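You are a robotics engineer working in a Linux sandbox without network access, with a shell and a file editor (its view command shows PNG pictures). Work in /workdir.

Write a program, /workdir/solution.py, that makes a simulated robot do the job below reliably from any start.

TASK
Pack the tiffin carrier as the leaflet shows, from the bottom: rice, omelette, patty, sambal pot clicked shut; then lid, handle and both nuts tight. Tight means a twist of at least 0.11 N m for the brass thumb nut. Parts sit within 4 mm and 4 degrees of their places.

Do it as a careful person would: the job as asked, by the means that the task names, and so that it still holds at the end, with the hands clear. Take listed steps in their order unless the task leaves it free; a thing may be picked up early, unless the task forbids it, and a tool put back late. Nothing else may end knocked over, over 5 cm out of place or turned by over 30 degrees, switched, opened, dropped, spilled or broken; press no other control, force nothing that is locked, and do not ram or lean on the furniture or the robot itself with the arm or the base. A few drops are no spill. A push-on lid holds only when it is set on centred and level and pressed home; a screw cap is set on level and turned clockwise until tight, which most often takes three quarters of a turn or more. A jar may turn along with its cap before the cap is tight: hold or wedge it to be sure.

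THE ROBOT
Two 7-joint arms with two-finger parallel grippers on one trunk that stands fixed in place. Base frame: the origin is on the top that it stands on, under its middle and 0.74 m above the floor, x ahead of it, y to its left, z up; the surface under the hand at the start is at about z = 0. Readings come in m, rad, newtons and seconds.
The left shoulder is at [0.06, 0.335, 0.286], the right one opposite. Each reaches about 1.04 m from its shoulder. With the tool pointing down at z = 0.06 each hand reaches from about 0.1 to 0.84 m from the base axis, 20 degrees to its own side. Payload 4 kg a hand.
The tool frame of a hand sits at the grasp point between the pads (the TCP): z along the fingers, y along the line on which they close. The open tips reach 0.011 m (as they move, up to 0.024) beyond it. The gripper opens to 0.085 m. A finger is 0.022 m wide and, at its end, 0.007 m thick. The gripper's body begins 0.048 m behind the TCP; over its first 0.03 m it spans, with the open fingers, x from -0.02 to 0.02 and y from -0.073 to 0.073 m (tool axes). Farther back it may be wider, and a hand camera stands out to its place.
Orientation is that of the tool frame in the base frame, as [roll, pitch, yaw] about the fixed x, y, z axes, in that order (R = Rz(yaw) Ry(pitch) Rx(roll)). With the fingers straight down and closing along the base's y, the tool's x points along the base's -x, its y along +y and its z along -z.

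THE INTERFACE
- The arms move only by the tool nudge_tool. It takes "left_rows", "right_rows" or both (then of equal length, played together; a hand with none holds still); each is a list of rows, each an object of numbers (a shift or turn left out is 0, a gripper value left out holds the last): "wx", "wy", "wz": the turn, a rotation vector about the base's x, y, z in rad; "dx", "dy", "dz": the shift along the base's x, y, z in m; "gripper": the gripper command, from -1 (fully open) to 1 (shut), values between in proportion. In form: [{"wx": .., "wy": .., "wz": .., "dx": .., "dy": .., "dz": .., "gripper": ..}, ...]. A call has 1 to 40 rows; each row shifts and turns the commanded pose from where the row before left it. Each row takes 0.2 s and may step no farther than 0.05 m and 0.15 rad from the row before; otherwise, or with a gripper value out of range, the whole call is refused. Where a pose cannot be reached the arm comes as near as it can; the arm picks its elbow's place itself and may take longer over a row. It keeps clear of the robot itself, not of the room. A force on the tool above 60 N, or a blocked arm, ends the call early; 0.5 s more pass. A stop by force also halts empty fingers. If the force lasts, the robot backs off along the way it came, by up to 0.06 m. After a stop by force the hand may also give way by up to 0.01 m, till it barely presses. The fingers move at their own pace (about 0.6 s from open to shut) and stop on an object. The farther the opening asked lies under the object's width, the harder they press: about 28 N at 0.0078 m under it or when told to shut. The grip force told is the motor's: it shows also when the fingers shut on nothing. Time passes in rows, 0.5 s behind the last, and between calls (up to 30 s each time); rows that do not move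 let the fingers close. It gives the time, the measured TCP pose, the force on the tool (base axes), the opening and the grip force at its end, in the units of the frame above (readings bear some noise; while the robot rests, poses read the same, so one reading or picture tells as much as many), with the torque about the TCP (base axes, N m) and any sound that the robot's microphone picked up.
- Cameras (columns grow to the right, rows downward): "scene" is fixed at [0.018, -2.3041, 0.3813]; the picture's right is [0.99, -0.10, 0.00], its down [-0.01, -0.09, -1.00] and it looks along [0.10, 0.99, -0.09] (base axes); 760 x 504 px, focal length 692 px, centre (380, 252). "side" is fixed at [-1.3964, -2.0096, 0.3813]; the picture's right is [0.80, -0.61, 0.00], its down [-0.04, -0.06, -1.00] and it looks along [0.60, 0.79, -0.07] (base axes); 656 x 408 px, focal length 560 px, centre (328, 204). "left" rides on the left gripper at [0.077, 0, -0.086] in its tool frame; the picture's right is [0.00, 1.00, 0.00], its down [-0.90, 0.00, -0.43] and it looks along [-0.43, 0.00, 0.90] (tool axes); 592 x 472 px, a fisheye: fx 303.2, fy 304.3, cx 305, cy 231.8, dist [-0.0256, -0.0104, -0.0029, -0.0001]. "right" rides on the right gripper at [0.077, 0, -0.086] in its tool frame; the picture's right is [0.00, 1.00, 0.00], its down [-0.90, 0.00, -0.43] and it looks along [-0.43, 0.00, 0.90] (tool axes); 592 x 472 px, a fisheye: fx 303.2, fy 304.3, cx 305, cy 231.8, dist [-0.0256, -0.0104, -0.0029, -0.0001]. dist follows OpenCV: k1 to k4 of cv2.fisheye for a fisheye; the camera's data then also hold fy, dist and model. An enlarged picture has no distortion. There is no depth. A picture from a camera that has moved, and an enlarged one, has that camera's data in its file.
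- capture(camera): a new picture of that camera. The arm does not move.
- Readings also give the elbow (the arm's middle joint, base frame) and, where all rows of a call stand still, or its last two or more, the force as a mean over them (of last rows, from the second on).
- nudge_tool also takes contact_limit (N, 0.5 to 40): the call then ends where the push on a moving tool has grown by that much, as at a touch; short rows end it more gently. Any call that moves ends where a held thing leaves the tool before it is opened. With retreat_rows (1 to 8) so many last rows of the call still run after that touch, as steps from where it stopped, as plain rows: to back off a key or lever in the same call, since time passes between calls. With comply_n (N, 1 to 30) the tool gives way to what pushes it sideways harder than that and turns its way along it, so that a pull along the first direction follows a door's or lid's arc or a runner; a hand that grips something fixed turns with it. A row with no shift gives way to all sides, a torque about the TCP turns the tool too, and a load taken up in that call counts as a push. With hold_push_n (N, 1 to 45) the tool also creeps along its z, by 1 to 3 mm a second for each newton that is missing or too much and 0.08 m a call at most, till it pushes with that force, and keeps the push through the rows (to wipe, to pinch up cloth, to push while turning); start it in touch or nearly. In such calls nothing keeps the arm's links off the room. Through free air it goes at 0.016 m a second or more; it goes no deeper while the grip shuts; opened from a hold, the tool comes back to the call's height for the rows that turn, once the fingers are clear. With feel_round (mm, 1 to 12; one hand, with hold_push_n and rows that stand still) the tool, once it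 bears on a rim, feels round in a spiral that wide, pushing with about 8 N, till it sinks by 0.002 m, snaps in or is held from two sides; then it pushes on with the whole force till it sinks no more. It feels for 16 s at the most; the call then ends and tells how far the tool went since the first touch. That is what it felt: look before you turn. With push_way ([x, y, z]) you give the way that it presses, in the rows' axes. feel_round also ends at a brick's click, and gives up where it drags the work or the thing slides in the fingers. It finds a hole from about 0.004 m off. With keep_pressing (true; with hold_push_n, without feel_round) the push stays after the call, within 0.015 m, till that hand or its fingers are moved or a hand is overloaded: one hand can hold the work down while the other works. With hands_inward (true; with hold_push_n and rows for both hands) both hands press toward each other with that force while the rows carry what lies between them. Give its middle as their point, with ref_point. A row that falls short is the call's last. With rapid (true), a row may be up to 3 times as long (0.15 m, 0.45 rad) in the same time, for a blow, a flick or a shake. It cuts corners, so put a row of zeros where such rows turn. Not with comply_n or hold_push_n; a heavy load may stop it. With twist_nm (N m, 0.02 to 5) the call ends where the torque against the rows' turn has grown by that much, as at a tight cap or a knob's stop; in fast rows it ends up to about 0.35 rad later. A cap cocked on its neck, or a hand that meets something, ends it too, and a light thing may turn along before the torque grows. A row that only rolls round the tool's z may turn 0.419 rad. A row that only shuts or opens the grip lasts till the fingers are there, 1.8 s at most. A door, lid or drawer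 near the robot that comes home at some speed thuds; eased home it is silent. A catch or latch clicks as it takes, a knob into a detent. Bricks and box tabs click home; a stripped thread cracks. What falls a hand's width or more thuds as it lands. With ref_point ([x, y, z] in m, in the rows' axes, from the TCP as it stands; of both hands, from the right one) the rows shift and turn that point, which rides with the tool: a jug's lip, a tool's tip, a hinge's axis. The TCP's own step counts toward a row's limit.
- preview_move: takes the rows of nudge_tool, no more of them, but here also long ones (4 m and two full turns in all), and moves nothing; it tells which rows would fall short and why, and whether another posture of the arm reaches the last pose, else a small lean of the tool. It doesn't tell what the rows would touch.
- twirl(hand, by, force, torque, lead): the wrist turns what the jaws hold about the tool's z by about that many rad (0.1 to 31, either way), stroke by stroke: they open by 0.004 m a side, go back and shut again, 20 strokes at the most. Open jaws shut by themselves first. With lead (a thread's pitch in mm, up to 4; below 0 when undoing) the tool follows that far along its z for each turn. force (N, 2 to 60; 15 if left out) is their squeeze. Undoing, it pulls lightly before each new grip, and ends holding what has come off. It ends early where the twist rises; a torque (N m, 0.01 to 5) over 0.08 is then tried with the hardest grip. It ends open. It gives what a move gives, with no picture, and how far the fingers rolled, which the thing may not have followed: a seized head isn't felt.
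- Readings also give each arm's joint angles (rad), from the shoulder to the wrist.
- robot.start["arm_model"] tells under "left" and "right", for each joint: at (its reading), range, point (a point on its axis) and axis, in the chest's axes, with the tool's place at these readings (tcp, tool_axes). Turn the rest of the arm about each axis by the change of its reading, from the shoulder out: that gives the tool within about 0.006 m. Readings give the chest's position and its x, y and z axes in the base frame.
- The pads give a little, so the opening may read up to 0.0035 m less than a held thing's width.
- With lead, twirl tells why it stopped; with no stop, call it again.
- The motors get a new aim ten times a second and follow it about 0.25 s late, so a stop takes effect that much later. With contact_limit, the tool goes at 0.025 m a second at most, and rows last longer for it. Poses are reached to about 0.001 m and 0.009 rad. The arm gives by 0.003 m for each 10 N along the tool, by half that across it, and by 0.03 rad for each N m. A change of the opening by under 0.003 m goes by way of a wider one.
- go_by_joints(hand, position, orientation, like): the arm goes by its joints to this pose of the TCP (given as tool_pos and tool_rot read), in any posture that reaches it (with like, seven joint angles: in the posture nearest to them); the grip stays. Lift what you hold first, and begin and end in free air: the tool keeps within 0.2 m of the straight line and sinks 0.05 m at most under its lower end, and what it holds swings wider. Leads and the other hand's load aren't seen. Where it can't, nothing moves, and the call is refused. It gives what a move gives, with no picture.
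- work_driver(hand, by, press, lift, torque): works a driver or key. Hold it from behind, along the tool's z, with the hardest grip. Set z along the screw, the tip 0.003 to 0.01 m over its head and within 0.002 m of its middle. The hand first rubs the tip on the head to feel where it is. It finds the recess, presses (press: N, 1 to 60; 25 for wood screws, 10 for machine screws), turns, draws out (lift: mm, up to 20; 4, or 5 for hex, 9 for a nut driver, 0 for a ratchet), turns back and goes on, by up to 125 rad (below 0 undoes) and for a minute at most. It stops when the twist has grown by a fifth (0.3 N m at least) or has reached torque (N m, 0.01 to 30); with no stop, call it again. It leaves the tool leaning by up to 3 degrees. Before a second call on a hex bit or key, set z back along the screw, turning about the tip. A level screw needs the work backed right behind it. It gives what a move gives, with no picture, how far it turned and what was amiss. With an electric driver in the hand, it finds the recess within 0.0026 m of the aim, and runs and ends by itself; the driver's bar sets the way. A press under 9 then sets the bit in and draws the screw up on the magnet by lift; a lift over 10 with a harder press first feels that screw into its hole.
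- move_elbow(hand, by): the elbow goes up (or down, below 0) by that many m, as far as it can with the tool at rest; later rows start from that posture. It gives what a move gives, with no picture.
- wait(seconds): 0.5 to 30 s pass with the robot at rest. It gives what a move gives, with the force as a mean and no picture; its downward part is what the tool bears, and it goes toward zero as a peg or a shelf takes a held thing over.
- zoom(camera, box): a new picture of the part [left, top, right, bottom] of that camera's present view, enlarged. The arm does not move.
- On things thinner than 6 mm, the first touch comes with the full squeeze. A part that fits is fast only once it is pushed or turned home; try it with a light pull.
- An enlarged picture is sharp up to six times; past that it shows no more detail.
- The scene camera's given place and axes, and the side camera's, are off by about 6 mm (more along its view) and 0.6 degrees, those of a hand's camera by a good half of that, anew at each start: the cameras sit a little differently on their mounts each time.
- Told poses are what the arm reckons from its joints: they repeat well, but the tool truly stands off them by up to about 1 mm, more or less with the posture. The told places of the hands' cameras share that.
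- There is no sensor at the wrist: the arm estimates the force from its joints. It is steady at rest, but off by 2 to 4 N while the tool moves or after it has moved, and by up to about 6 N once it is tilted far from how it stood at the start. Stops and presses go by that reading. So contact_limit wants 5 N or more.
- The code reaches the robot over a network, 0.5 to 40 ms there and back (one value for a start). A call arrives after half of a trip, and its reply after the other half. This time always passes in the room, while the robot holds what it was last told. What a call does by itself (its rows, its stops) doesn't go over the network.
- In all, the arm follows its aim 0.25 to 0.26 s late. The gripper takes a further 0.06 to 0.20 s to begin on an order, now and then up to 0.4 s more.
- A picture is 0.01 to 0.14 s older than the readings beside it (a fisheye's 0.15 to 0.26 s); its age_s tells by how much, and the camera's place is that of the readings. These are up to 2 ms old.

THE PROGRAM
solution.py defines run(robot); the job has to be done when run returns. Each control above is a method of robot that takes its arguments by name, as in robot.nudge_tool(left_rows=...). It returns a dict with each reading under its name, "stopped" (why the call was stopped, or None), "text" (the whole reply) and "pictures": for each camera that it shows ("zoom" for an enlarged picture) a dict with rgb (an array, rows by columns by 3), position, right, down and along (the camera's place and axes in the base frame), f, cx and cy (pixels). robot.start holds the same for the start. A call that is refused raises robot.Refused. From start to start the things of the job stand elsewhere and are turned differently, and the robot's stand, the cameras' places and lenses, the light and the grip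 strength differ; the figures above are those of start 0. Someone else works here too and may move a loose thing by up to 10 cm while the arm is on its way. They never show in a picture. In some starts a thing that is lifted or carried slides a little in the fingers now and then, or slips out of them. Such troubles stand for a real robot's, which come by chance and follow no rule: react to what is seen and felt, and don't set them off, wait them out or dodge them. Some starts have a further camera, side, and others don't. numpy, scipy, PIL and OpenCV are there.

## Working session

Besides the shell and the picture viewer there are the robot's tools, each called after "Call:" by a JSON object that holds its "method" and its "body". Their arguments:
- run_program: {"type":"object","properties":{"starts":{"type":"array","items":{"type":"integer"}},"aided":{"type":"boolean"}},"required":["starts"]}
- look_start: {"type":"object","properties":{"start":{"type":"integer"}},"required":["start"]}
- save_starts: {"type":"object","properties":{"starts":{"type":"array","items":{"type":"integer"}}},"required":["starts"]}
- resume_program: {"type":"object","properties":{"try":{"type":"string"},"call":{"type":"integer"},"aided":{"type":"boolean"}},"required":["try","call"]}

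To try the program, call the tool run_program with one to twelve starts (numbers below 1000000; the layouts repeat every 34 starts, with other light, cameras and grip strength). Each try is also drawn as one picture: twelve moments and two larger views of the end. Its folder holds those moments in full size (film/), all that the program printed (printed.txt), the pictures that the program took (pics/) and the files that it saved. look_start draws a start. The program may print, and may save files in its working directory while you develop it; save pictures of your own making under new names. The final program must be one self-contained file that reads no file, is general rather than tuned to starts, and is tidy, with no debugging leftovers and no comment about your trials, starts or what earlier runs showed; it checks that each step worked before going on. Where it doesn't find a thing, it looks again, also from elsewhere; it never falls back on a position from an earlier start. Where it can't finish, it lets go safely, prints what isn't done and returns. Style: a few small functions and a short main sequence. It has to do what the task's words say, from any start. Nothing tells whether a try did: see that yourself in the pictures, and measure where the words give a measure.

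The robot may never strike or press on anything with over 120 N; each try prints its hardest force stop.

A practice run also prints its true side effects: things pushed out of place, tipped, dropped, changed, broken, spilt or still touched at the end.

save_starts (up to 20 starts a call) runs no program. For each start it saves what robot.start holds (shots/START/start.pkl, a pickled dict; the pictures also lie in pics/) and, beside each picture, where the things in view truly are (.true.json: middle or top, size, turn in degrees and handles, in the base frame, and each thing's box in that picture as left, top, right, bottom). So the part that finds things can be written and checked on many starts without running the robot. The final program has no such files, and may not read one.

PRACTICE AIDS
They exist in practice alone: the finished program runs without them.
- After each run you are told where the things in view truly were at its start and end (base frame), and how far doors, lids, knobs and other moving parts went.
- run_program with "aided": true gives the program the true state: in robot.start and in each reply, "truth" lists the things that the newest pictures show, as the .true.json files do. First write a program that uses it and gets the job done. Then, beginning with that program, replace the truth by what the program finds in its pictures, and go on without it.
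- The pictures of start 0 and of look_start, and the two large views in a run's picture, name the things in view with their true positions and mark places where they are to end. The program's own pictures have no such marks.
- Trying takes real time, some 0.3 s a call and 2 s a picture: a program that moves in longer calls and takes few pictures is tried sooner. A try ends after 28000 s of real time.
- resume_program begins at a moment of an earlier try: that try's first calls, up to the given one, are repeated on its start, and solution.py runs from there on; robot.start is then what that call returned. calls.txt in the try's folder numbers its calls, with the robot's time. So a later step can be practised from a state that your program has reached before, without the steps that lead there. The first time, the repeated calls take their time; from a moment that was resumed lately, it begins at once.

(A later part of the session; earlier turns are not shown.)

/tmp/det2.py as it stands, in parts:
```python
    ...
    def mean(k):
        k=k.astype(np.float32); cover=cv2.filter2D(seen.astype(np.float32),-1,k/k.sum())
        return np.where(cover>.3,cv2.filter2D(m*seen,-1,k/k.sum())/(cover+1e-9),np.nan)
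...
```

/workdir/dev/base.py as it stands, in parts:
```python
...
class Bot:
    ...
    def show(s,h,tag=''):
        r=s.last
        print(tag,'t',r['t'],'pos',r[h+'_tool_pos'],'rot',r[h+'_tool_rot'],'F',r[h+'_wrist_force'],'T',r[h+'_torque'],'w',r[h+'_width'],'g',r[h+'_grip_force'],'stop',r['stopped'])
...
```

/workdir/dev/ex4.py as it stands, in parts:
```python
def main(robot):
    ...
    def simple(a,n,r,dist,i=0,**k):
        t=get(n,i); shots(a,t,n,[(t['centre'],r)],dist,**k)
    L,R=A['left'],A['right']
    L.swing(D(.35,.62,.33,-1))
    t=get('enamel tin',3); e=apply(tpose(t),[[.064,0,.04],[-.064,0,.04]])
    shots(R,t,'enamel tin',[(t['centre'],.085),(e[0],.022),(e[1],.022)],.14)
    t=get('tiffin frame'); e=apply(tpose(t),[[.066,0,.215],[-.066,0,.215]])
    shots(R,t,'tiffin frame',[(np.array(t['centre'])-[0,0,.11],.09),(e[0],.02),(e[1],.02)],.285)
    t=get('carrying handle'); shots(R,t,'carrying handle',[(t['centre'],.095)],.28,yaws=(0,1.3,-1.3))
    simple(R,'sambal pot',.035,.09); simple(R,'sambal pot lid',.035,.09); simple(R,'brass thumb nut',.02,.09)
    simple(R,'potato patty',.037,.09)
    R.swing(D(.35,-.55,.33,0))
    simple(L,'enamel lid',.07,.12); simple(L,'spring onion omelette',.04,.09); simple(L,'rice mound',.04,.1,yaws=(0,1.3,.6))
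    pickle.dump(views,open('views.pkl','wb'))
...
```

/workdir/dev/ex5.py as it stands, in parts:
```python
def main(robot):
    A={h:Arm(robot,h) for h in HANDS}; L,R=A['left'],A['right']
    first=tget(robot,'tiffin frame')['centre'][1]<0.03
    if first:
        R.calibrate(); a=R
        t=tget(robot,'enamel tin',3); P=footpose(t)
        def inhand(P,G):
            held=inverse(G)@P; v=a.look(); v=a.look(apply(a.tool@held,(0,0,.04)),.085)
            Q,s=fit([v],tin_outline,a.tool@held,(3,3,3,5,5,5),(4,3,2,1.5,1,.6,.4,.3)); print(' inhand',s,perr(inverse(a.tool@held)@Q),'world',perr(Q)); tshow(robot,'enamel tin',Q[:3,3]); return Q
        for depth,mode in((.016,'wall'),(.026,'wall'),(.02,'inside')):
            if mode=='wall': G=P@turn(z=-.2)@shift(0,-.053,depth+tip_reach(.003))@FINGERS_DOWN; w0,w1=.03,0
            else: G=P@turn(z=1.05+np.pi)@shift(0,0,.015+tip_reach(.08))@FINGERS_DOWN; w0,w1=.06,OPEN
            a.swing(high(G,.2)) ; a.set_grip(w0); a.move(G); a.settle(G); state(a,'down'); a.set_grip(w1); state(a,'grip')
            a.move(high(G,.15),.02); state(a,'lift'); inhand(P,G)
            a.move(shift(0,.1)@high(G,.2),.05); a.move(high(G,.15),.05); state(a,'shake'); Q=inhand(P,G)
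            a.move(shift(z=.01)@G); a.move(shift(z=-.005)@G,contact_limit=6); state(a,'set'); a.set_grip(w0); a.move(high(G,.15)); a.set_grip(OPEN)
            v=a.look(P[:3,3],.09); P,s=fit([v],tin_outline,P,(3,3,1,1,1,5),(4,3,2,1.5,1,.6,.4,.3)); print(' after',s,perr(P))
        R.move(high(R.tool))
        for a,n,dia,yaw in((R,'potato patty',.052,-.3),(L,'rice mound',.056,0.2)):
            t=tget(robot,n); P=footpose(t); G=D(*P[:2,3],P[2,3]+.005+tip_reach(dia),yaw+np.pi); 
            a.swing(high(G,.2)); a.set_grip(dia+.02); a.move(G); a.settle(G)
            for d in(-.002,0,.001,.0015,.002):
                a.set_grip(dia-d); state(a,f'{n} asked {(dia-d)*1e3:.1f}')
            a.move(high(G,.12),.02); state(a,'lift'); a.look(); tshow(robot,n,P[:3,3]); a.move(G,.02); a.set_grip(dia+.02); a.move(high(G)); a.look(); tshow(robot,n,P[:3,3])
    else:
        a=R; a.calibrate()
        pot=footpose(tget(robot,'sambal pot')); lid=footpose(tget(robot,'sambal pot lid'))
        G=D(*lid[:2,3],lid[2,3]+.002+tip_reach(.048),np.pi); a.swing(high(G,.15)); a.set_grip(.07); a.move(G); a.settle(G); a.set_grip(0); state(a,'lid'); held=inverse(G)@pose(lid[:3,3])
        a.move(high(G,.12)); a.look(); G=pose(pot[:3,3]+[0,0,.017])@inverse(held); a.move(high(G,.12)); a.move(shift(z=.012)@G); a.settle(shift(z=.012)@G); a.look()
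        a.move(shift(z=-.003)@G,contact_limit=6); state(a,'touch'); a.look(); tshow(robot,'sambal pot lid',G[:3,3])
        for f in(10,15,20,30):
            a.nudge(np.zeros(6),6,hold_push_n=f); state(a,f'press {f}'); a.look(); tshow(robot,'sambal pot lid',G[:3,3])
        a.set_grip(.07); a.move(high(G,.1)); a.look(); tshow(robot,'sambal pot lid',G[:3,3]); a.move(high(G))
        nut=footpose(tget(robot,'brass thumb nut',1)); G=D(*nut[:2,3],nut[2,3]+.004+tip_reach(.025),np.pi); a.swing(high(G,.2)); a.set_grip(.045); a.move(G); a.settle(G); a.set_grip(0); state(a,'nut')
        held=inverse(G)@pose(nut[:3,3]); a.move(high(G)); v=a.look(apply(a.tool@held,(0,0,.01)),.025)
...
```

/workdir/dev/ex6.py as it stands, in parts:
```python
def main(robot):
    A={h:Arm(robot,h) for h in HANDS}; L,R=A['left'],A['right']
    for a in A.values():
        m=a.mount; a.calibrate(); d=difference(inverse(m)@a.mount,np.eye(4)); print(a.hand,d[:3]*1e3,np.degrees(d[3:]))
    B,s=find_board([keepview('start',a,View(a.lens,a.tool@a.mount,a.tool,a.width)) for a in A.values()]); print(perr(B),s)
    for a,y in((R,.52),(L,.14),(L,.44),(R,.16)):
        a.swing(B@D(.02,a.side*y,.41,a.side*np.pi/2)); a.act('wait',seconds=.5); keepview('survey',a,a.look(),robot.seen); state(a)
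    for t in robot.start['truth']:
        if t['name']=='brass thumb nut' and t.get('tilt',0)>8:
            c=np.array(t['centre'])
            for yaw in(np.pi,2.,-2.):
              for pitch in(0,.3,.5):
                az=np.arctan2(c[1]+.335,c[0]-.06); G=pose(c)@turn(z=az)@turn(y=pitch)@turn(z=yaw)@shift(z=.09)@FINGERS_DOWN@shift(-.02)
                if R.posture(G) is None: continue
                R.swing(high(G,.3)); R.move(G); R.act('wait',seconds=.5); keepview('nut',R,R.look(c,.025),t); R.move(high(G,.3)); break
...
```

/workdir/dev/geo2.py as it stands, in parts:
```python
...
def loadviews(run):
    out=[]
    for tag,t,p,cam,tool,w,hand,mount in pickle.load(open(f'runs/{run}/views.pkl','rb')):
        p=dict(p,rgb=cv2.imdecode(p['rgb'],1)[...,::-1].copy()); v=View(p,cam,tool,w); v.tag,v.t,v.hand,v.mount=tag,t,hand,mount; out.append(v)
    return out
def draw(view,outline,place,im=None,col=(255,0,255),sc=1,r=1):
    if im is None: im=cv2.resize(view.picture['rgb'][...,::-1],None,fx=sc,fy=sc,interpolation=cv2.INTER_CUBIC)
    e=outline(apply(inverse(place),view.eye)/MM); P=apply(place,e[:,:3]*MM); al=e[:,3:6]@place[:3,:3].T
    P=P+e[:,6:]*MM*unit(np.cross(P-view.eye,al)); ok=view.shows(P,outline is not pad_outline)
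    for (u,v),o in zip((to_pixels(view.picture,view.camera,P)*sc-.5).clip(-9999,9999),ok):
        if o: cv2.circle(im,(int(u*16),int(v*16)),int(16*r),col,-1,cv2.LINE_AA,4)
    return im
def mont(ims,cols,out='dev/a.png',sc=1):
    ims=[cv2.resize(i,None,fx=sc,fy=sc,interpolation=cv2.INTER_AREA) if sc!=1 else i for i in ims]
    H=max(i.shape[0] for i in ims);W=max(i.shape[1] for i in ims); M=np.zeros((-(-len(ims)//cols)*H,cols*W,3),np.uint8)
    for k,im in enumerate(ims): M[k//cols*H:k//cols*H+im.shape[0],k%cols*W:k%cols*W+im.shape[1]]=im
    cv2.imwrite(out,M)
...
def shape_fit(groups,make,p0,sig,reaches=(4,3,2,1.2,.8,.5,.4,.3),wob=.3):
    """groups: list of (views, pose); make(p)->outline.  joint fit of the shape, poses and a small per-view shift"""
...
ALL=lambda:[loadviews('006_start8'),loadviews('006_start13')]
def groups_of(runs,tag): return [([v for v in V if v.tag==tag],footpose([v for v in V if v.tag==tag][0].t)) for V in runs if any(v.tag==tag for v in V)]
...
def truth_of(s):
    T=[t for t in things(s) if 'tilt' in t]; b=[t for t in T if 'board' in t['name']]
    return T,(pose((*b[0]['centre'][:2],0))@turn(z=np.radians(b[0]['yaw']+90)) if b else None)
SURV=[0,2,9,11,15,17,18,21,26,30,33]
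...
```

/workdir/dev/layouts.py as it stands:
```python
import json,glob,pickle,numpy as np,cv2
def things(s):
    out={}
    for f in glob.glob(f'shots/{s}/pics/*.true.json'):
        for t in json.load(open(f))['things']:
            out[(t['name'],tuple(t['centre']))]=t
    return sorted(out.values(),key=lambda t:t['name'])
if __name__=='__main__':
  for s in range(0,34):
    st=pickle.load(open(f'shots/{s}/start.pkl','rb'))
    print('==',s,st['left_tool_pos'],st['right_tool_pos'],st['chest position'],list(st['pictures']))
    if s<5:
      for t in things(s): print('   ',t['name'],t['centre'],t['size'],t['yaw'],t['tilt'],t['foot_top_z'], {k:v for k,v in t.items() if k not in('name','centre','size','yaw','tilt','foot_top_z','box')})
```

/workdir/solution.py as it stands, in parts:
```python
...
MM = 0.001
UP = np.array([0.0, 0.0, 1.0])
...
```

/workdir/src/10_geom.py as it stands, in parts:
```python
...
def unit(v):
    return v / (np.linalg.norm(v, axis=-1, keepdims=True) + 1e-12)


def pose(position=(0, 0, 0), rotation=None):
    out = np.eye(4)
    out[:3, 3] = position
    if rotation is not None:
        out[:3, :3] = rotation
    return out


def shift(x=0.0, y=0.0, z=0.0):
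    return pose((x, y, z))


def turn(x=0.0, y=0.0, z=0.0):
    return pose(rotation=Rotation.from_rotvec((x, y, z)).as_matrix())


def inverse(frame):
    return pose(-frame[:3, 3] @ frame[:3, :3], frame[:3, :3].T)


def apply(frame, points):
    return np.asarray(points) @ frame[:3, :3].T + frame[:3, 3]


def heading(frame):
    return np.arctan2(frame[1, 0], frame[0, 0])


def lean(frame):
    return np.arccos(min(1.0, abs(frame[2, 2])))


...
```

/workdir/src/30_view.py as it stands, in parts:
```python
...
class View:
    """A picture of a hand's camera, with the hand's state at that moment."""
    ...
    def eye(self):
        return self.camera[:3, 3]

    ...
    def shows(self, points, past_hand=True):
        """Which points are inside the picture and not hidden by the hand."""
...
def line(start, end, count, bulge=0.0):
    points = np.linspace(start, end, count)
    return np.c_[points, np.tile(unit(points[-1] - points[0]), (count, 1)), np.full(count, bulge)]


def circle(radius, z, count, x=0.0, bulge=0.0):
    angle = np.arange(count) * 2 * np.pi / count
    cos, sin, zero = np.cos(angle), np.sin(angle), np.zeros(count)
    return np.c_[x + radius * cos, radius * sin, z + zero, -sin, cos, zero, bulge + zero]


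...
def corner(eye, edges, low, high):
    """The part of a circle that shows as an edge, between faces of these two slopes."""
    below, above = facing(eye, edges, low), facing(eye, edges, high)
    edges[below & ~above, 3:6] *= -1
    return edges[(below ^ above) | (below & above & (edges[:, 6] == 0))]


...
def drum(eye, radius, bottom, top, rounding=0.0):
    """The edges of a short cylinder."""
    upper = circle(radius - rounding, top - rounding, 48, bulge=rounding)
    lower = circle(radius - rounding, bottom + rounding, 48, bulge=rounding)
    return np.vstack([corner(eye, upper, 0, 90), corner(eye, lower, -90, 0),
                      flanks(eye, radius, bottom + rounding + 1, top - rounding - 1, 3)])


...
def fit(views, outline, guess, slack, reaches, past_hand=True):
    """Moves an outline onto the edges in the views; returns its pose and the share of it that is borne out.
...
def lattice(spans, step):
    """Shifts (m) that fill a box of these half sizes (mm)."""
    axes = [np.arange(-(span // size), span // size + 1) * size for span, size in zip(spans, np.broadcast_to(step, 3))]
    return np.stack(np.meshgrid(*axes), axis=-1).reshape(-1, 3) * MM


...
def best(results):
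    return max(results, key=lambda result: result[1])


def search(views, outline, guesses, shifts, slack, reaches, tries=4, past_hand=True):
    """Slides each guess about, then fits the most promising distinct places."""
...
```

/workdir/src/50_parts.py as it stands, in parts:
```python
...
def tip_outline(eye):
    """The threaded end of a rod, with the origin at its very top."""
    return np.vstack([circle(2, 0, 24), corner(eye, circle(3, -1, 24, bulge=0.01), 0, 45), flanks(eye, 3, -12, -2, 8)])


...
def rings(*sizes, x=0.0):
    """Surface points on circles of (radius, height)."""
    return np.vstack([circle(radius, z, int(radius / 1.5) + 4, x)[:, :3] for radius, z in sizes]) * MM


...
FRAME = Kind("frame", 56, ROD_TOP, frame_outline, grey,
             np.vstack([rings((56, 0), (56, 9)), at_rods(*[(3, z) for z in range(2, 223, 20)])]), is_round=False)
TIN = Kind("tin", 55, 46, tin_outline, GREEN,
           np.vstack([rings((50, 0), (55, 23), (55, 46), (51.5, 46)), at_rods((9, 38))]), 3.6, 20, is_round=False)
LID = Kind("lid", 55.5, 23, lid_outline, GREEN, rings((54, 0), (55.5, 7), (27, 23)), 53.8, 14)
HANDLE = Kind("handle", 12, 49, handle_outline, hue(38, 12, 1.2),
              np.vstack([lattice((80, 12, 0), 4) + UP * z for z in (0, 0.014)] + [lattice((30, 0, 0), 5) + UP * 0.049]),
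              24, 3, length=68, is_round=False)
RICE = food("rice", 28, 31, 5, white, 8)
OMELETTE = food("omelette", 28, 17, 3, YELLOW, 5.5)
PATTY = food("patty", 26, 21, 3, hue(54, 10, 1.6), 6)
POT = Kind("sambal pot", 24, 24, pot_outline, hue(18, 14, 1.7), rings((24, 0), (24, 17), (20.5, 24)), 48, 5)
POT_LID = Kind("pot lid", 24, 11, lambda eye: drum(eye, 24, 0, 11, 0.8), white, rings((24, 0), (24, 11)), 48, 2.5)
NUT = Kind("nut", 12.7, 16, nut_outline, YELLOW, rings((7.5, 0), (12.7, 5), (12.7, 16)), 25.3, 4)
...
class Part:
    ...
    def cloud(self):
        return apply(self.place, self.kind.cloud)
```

View /workdir/dev/a.png

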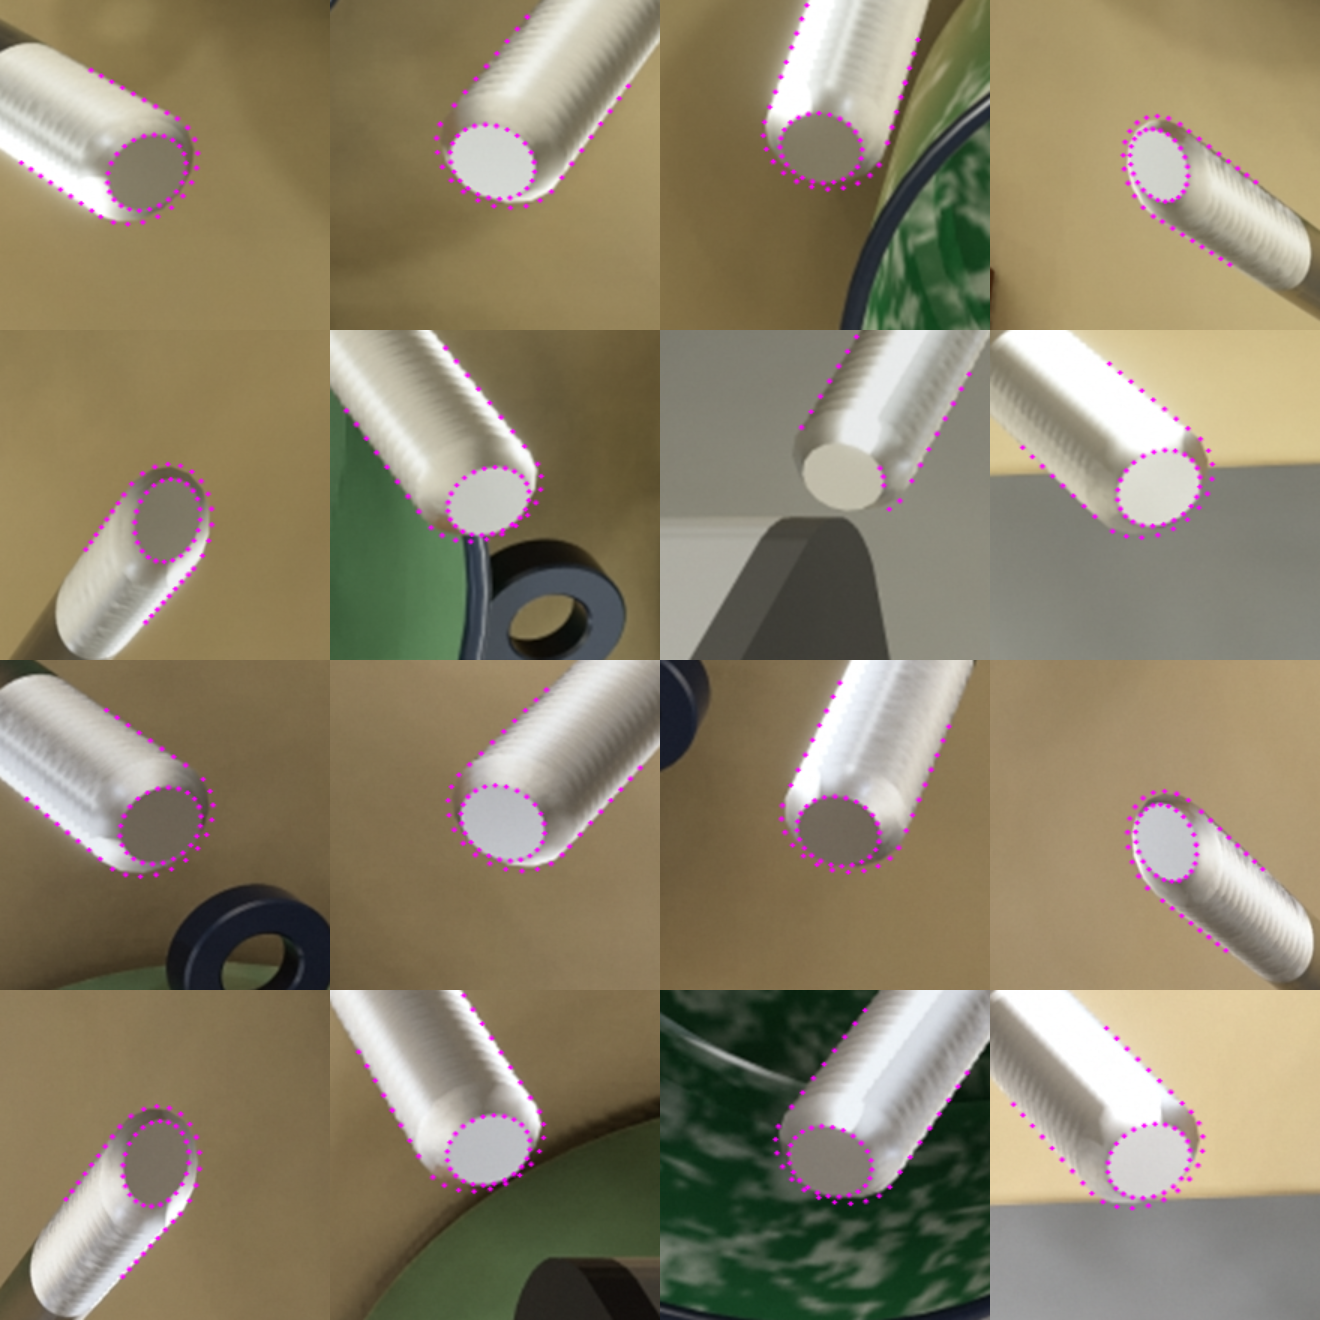

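```bash
cd /workdir; sed -i 's/corner(eye, circle(3, -1, 24, bulge=0.01), 0, 45)/corner(eye, circle(2.95, -1.5, 24, bulge=0.01), 0, 45)/' src/50_parts.py
cat > src/60_scene.py <<'E'


# ---------------------------------------------------------------- the worktop seen from above

CELL, CHART_LEVEL = 0.0025, 0.02
GRID = np.stack(np.meshgrid(np.arange(-0.1, 0.8, CELL), np.arange(-1.0, 1.0, CELL), 0.0, indexing="ij"), -1)[:, :, 0]
BOARD_TOP, BOARD_HALF, WORKTOP_HALF = 0.008, np.array([0.16, 0.45]), np.array([0.385, 0.635])
POSTS = [rings(*[(52, z) for z in range(0, 361, 30)]) + (x, y, 0) for x, y in ((0.06, 0.335), (0.06, -0.335), (0, 0))]
LEAFLET = np.linspace((-0.0965, 0, 0), (0.056, 0, 0.265), 25)[:, None] + lattice((0, 210, 0), 15)


def from_above(view, height):
    """The view redrawn on a level plane: log colours, and where they are seen."""
    points = GRID + UP * height
    return view.colours(points), view.shows(points)


def board_outline(eye):
    x, y = BOARD_HALF / MM
    return np.vstack([edge for side in (1, -1) for edge in (
        line((side * x, -y, 8), (side * x, y, 8), 60), line((-x, side * y, 8), (x, side * y, 8), 30))])


def leaflet_outline(eye):
    sides = [line((-96.5, y, 2), (55, y, 264), 20) for y in (-210, 210)]
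    return np.vstack([line((-96.5, -210, 2), (-96.5, 210, 2), 40), *sides])


def find_board(views):
    """The beige board is warmer in colour than the worktop round it."""
    def band(margin):
        offsets = np.abs(np.mgrid[-70:71, -186:187].transpose(1, 2, 0)) * CELL
        return np.all(offsets < BOARD_HALF + margin, axis=-1).astype(np.float32)

    response = 0
    for view in views:
        colours, seen = from_above(view, BOARD_TOP)
        warmth = colours[..., 0] - colours[..., 2]
        warmth = np.clip(warmth, *np.percentile(warmth[seen], (20, 70)))
        warmth = np.where(seen, (warmth - warmth[seen].mean()) / warmth[seen].std(), 0).astype(np.float32)
        response += cv2.filter2D(warmth, -1, 2 * band(0) - band(0.014) - band(-0.014), borderType=cv2.BORDER_CONSTANT)
    middle = pose(GRID.reshape(-1, 3)[response.argmax()])
    return best(fit(views, board_outline, middle @ turn(z=angle), (15, 15, 0, 0, 0, 3), (12, 8, 5, 4, 3))
                for angle in (-0.04, 0, 0.04))[0]


def find_leaflet(views, board):
    guesses = [board @ shift(0.29) @ turn(z=angle) for angle in (-0.04, 0, 0.04)]
    return search(views, leaflet_outline, guesses, lattice((20, 120, 0), 5), (10, 10, 0, 0, 0, 3), (6, 5, 4, 3))[0]


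def chart(views, board, screens):
    """The views joined into one map of lightness and two tints, scaled by the worktop's and the board's colours."""
    local = np.abs(apply(inverse(board), GRID)[..., :2])
    on_board, on_worktop = np.all(local < BOARD_HALF, axis=-1), np.all(local < WORKTOP_HALF - 0.01, axis=-1)
    total = weights = 0
    for view in views:
        colours, seen = from_above(view, CHART_LEVEL)
        seen = (seen & on_worktop).astype(np.uint8)
        for points in screens:
            stretch = (view.eye[2] - CHART_LEVEL) / np.maximum(view.eye[2] - points[:, 2:], 0.03)
            cells = (view.eye + (points - view.eye) * stretch - GRID[0, 0])[:, 1::-1] / CELL
            cv2.fillConvexPoly(seen, cv2.convexHull(cells.astype(np.int32)), 0)
        if min(seen[on_board].sum(), seen[~on_board].sum()) < 300:
            continue
        colours -= np.median(colours[(seen > 0) & ~on_board], axis=0)
        beige = np.median(colours[(seen > 0) & on_board], axis=0)
        steepness = view.eye[2] / np.linalg.norm(GRID - view.eye, axis=-1)
        weight = np.minimum(cv2.distanceTransform(seen, cv2.DIST_L2, 3) / 10, 1) ** 2 * steepness ** 20
        total += weight[..., None] * (colours - beige[1]) / max(beige[0] - beige[2], 0.1)
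        weights += weight
    if np.isscalar(weights):
        return np.full(GRID.shape, np.nan)
    return total / np.where(weights > 0, weights, np.nan)[..., None] @ np.array([[0, 1, 0], [1, -1, 1], [0, 0, -1]])


def blobs(colours, kind):
    """For each cell of a chart, how much it is like the middle of such a part, and the part's heading."""
    likeness = np.nan_to_num(kind.likeness(colours)).astype(np.float32)
    x, y = np.mgrid[-40:41, -40:41] * CELL / MM
    headings, sectors = (np.arange(12) * np.pi / 12, 2) if kind.length else ([0.0], 6)
    responses = []
    for angle in headings:
        along, across = x * np.cos(angle) + y * np.sin(angle), y * np.cos(angle) - x * np.sin(angle)
        outside = np.hypot(along - np.clip(along, -kind.length, kind.length), across) - kind.radius
        sector = np.arctan2(across, along) % (2 * np.pi) // (2 * np.pi / sectors)
        steps = []
        for index in range(sectors):
            inner, outer = ((sector == index) & (abs(outside - middle) < 5) for middle in (-7, 8))
            steps.append(cv2.filter2D(likeness, -1, inner / inner.sum() - outer / outer.sum()))
        responses.append(np.mean(steps, axis=0) / 2 + np.min(steps, axis=0) / 2)
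    return np.max(responses, axis=0), np.take(headings, np.argmax(responses, axis=0))


class Scene:
    """What is known of the worktop and of the things on it."""

    def __init__(self, board):
        self.board, self.leaflet = board, None
        self.frame, self.loose, self.stack = None, [], []

    def ground(self, points, margin=0.0):
        local = np.abs(apply(inverse(self.board), points)[..., :2])
        return BOARD_TOP * np.all(local < BOARD_HALF + margin, axis=-1)

    def fixtures(self):
        return [apply(self.leaflet, LEAFLET.reshape(-1, 3)), *POSTS]

    def carrier(self):
        return np.vstack([self.frame.cloud] + [apply(self.frame.place, part.cloud) for part in self.stack])

    def lying(self, kind, middle, yaw, tilt=0.0, toward=UP):
        """The pose of a part that rests on the ground, tilted toward a level direction."""
        axis = tilt * np.cross(UP, toward)
        place = pose(middle) @ turn(*axis) @ turn(z=yaw) @ shift(z=-kind.height * MM / 2)
        points = apply(place, kind.cloud)
        return shift(z=np.max(self.ground(points, -MM) - points[:, 2])) @ place

    def resting(self, kind, middle, yaw, doubt=0.0):
        """The ways in which a part may rest here: flat, or tipped over the board's edge."""
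        local = apply(inverse(self.board), middle)[:2]
        beyond = np.abs(local) - BOARD_HALF
        outward = np.sign(local) * (np.maximum(beyond, 0) if beyond.max() > 0 else beyond == beyond.max())
        outward = self.board[:3, :2] @ unit(outward)
        overhang = np.linalg.norm(np.maximum(beyond, 0)) + min(beyond.max(), 0)
        foot = kind.cloud[kind.cloud[:, 2] == 0]
        extent = np.max(foot @ turn(z=yaw)[:3, :3].T @ outward)
        places = []
        for over in sorted({overhang - doubt, overhang, overhang + doubt}, key=lambda value: abs(value - overhang)):
            tilt = np.arctan2(BOARD_TOP, over + extent) if 0 < over < extent else 0.0
            places.append(self.lying(kind, middle + (over - overhang) * outward, yaw, tilt, outward))
        return places

    def recognise(self, kind, views, middle, yaw):
        """Fits a part's outline to wide views near a spot."""
        yaws = [yaw] if kind.is_round else yaw + (np.arange(-2, 3) if kind.length else np.arange(36)) * np.pi / 36
        guesses = [self.resting(kind, middle, angle)[0] for angle in yaws]
        views = sorted(views, key=lambda view: np.linalg.norm(view.eye - middle))[:2]
        span = 8 + kind.radius / 5
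        return search(views, kind.outline, guesses, lattice((span, span, 0), 2.5),
                      (6, 6, 1, 1, 1, 0 if kind.is_round else 4), (3, 2.5, 2, 1.5), tries=3)

    def find(self, kinds, views):
        """The parts of these kinds (the bigger ones first) that the views show."""
        screens = self.fixtures() + ([self.carrier()] if self.stack else [])
        colours = chart(views, self.board, screens)
        responses = {kind: blobs(colours, kind) for kind in set(kinds)}
        free, spots = np.ones(GRID.shape[:2], bool), []
        for kind in kinds + [kind for kind in kinds if kind.likeness is white]:
            response, headings = responses[kind]
            cell = np.unravel_index((response * free).argmax(), free.shape)
            if response[cell] > 0.2:
                spots.append(cell)
                local = apply(inverse(pose(GRID[cell]) @ turn(z=headings[cell])), GRID)
                along = np.maximum(abs(local[..., 0]) - kind.length * MM, 0)
                free &= np.hypot(along, local[..., 1]) > (kind.radius + 11) * MM
        fits = {(kind, cell): self.recognise(kind, views, GRID[cell], headings[cell])
                for kind, (response, headings) in responses.items() for cell in spots if response[cell] > 0.2}
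        merits = np.array([[min(responses[kind][0][cell], 0.6) + fits[kind, cell][1] if (kind, cell) in fits else 0
                            for cell in spots] for kind in kinds])
        return [Part(kinds[row], fits[kinds[row], spots[column]][0])
                for row, column in zip(*linear_sum_assignment(merits, maximize=True)) if merits[row, column] > 0.5]
E
cat > dev/t_find.py <<'E'
exec(open('dev/geo2.py').read())
import time,collections
NAMES={'enamel tin':TIN,'enamel lid':LID,'spring onion omelette':OMELETTE,'brass thumb nut':NUT,'potato patty':PATTY,'sambal pot':POT,'rice mound':RICE,'sambal pot lid':POT_LID,'tiffin frame':FRAME,'carrying handle':HANDLE}
KINDS=[TIN]*4+[LID,HANDLE,OMELETTE,PATTY,POT,NUT,NUT,FRAME,RICE,POT_LID]
S=collections.defaultdict(list); O=collections.defaultdict(list)
old=linear_sum_assignment
def linear_sum_assignment(m,maximize):
    r,c=old(m,maximize=True)
    for i,j in zip(r,c):
        S[KINDS[i].name].append(m[i,j]); O[KINDS[i].name].append(m[i,j]-max(m[i,k] for k in range(m.shape[1]) if k not in [c[a] for a in range(len(r)) if KINDS[r[a]] is KINDS[i]]))
    return r,c
E=collections.defaultdict(list)
for s in SURV:
    V=loadviews(f'008_start{s}'); T,B0=truth_of(s); t0=time.time()
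    B=find_board([v for v in V if v.tag=='start']); V=[v for v in V if v.tag=='survey']
    sc=Scene(fit(V,board_outline,B,(10,10,0,0,0,2),(6,4,3,2))[0]); sc.leaflet=find_leaflet(V,sc.board)
    P=sc.find(KINDS,V); bad=[]
    for p in P:
        t=min([t for t in T if NAMES.get(t['name']) is p.kind],key=lambda t:np.linalg.norm(p.middle-t['centre'])); d=(p.middle-t['centre'])*1e3
        dy=0 if p.kind.is_round else (np.degrees(heading(p.place))-t['yaw']+90)%180-90
        e=np.r_[np.hypot(*d[:2]),d[2],dy,np.degrees(lean(p.place))-t['tilt']]; E[p.kind.name].append(abs(e))
        if (abs(e)>(5,3,4,5)).any(): bad.append((p.kind.name,e.round(1).tolist(),t['tilt']))
    print(s,len(P),round(time.time()-t0,1),bad)
for k in S: print(k,'merit',np.min(S[k]).round(2),np.median(S[k]).round(2),'margin',np.sort(O[k])[:3],'err',np.median(E[k],0),np.max(E[k],0))
E
python dev/t_find.py
```

```text
0 14 9.0 [('nut', [1.5, 1.3, 0.0, -10.8], 50)]
2 14 9.0 []
9 14 8.6 [('nut', [4.1, -4.0, 0.0, -90.0], 90)]
11 14 8.4 [('rice', [5.4, -0.5, 0.0, 0.0], 0)]
15 14 8.4 []
17 14 8.4 [('rice', [5.3, -0.2, 0.0, -0.5], 9)]
18 14 8.3 [('rice', [5.1, -0.6, 0.0, 0.0], 0)]
21 14 8.4 [('nut', [1.4, 1.2, 0.0, 17.4], 11)]
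26 14 8.5 []
30 14 8.2 [('nut', [10.8, -3.9, 0.0, -90.0], 90)]
33 14 8.2 [('nut', [4.6, -0.2, 0.0, -46.0], 46), ('rice', [6.0, -0.4, 0.0, 0.0], 0)]
tin merit 0.68 1.06 margin [-0.09 -0.05  0.14] err [1.21 0.14 0.32 0.23] [3.33 1.62 3.95 1.7 ]
lid merit 0.67 0.98 margin [-0.21  0.06  0.07] err [1.6  0.55 0.   0.35] [2.31 0.87 0.   1.44]
handle merit 0.94 1.02 margin [0.94 0.95 0.96] err [0.71 0.47 0.46 0.07] [2.59 0.53 1.18 0.27]
omelette merit 1.06 1.25 margin [1.06 1.14 1.17] err [0.96 0.64 0.   0.09] [1.86 1.25 0.   4.23]
patty merit 1.01 1.16 margin [1.01 1.04 1.09] err [1.1  0.52 0.   0.07] [2.24 0.84 0.   3.12]
sambal pot merit 0.89 0.95 margin [0.89 0.9  0.92] err [0.94 0.38 0.   0.16] [2.   0.62 0.   2.39]
nut merit 0.85 1.09 margin [0.85 0.87 0.87] err [1.27 0.17 0.   0.04] [10.8   4.    0.   89.99]
frame merit 1.02 1.11 margin [1.02 1.03 1.04] err [1.1  0.1  0.42 0.35] [1.65 0.29 1.19 0.6 ]
rice merit 0.87 0.96 margin [0.01 0.05 0.05] err [3.45 0.54 0.   0.05] [6.01 1.01 0.   2.51]
pot lid merit 1.09 1.24 margin [0.18 0.21 0.23] err [0.82 0.43 0.   0.1 ] [2.17 0.82 0.   4.24]
```

```bash
cd /workdir; cat > /tmp/a.py <<'E'
exec(open('dev/geo2.py').read())
ims=[]
for tag,k in(('rice mound',RICE),('potato patty',PATTY),('spring onion omelette',OMELETTE),('brass thumb nut',NUT)):
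  for vs,P in groups_of(ALL(),tag):
    print(tag,len(vs))
    for v in vs[:3 if k is RICE else 2]: ims.append(cv2.resize(draw(v,k.outline,P,r=1.5),(400,400)))
mont(ims,4)
E
python /tmp/a.py
```

```text
rice mound 3
rice mound 2
potato patty 4
brass thumb nut 3
```

View /workdir/dev/a.png

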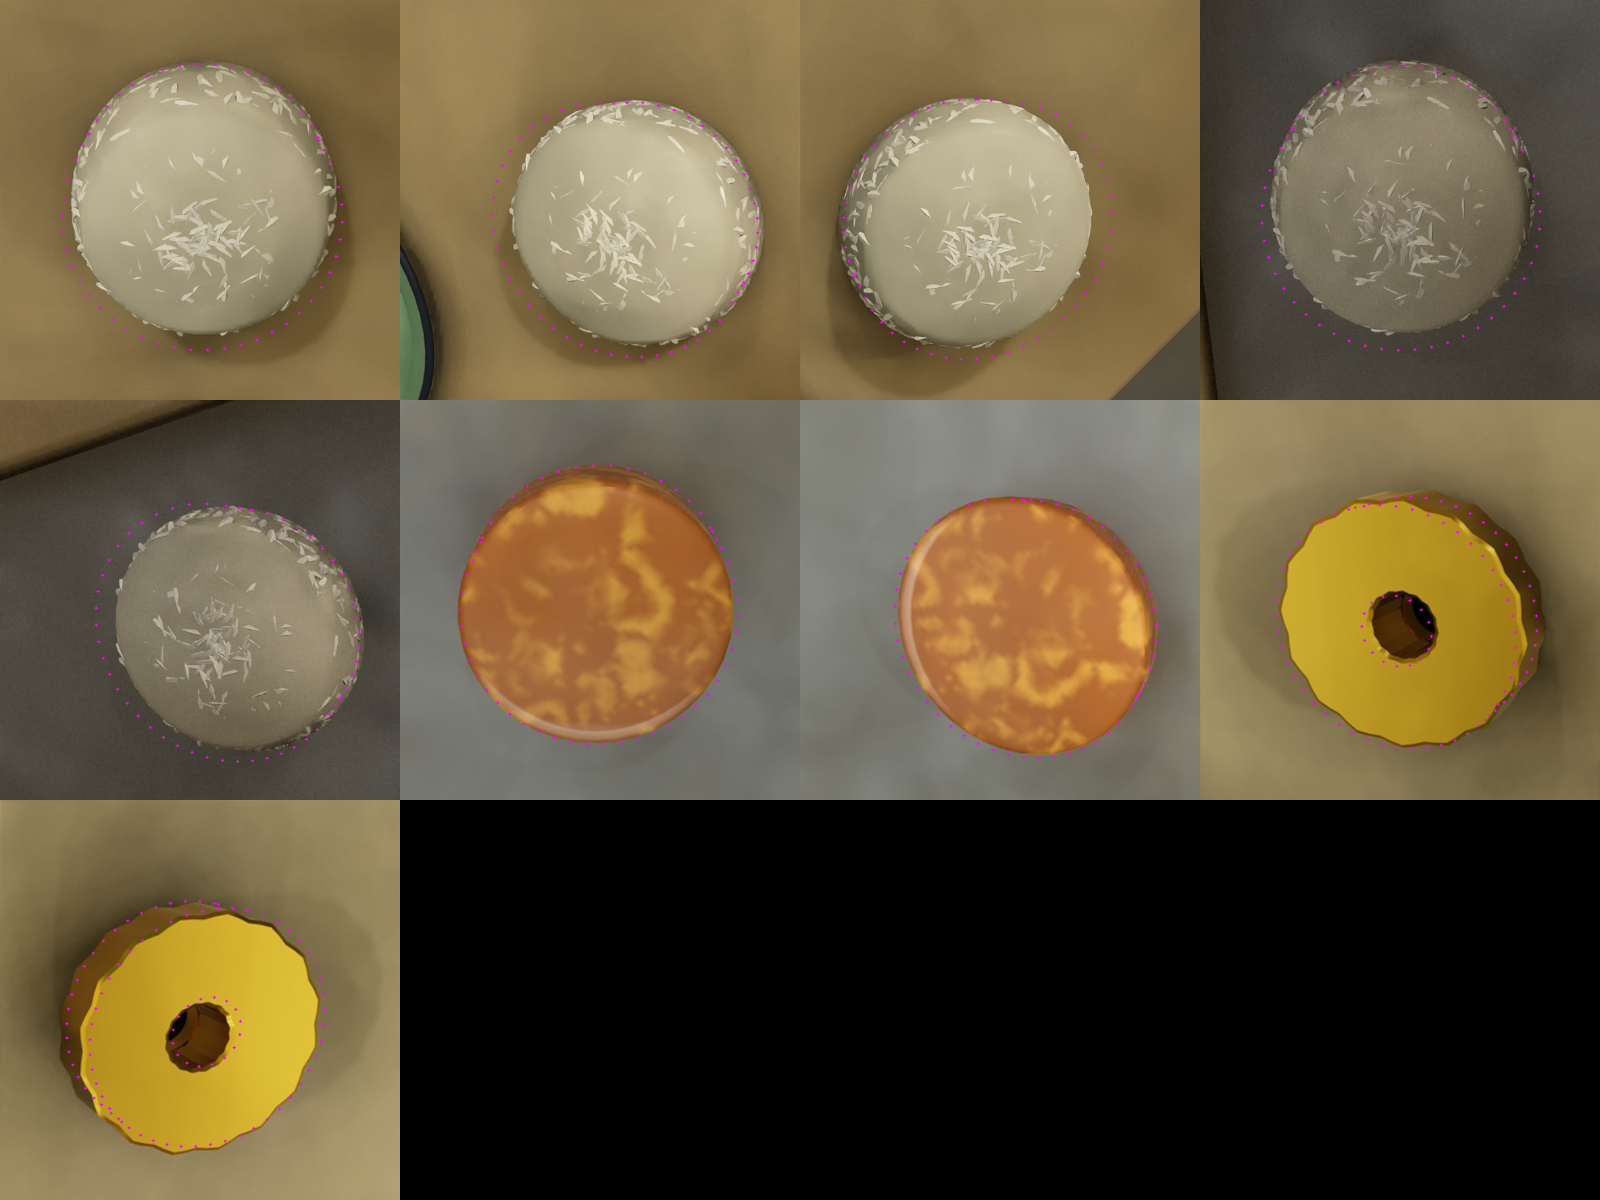

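```bash
cd /workdir; cat > /tmp/a.py <<'E'
exec(open('dev/geo2.py').read())
def smooth(v,p):
    k=int(.0025*v.picture['f']/np.linalg.norm(p-v.eye))//2*2+1
    return View(dict(v.picture,rgb=cv2.medianBlur(v.picture['rgb'],k)),v.camera,v.tool,v.width)
G=[([smooth(v,P[:3,3]) for v in vs],P) for vs,P in groups_of(ALL(),'rice mound')]
mk=lambda p:lambda eye:np.vstack([corner(eye,circle(p['r2']-p['q'],p['h']-p['q'],48,bulge=p['q']),0,90),corner(eye,circle(p['r']-2,2,48,bulge=2),-90,0)])
p,Ps,f=shape_fit(G,mk,dict(r=28,r2=28,h=23,q=5),dict(q=1.5),reaches=(3,2,1.5,1,.8,.6))
mk2=lambda p:lambda eye:drum(eye,p['r'],0,p['h'],p['q'])
p,Ps,f=shape_fit(G,mk2,dict(r=28,h=23,q=3),dict(q=1.5),reaches=(3,2,1.5,1,.8,.6))
ims=[draw(v,mk2(p),f(gi,v),r=2) for gi,(vs,P) in enumerate(G) for v in vs]
G=[([smooth(v,P[:3,3]) for v in vs],P) for vs,P in groups_of(ALL(),'potato patty')]
p,Ps,f=shape_fit(G,mk2,dict(r=26,h=21,q=3),dict(q=1.5),reaches=(3,2,1.5,1,.8,.6))
G=groups_of(ALL(),'brass thumb nut')
mk=lambda p:lambda eye:np.vstack([drum(eye,p['r'],p['b'],p['h']),circle(p['ri'],p['h'],16)])
p,Ps,f=shape_fit(G,mk,dict(r=12.7,h=16,b=5,ri=3.7),dict(h=.2),reaches=(2,1.5,1,.8,.6,.4))
ims.append(cv2.imread(glob.glob('runs/003_start0/pics/044*png')[0]))
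mont([cv2.resize(i,(480,480)) for i in ims],3)
E
python /tmp/a.py
```

```text
{'r': 28.8, 'r2': 27.65, 'h': 22.98, 'q': 5.05} inl 0.56 wob [0.03 0.04 0.01]
  pose err [ 0.58  0.23 -0.  ] -0.0
  pose err [0.05 0.51 0.  ] -0.0
{'r': 28.28, 'h': 21.55, 'q': 3.29} inl 0.47 wob [0.05 0.05 0.02]
  pose err [-0.07 -0.1  -0.  ] 0.0
  pose err [-0.66  0.44  0.  ] -0.0
{'r': 25.83, 'h': 20.67, 'q': 2.89} inl 0.98 wob [0.1  0.1  0.04]
  pose err [-0.38 -0.78 -0.  ] 0.0
{'r': 12.69, 'h': 15.95, 'b': 4.43, 'ri': 3.71} inl 0.71 wob [0.12 0.05 0.03]
  pose err [-0.55 -0.59 -0.  ] -0.0
```

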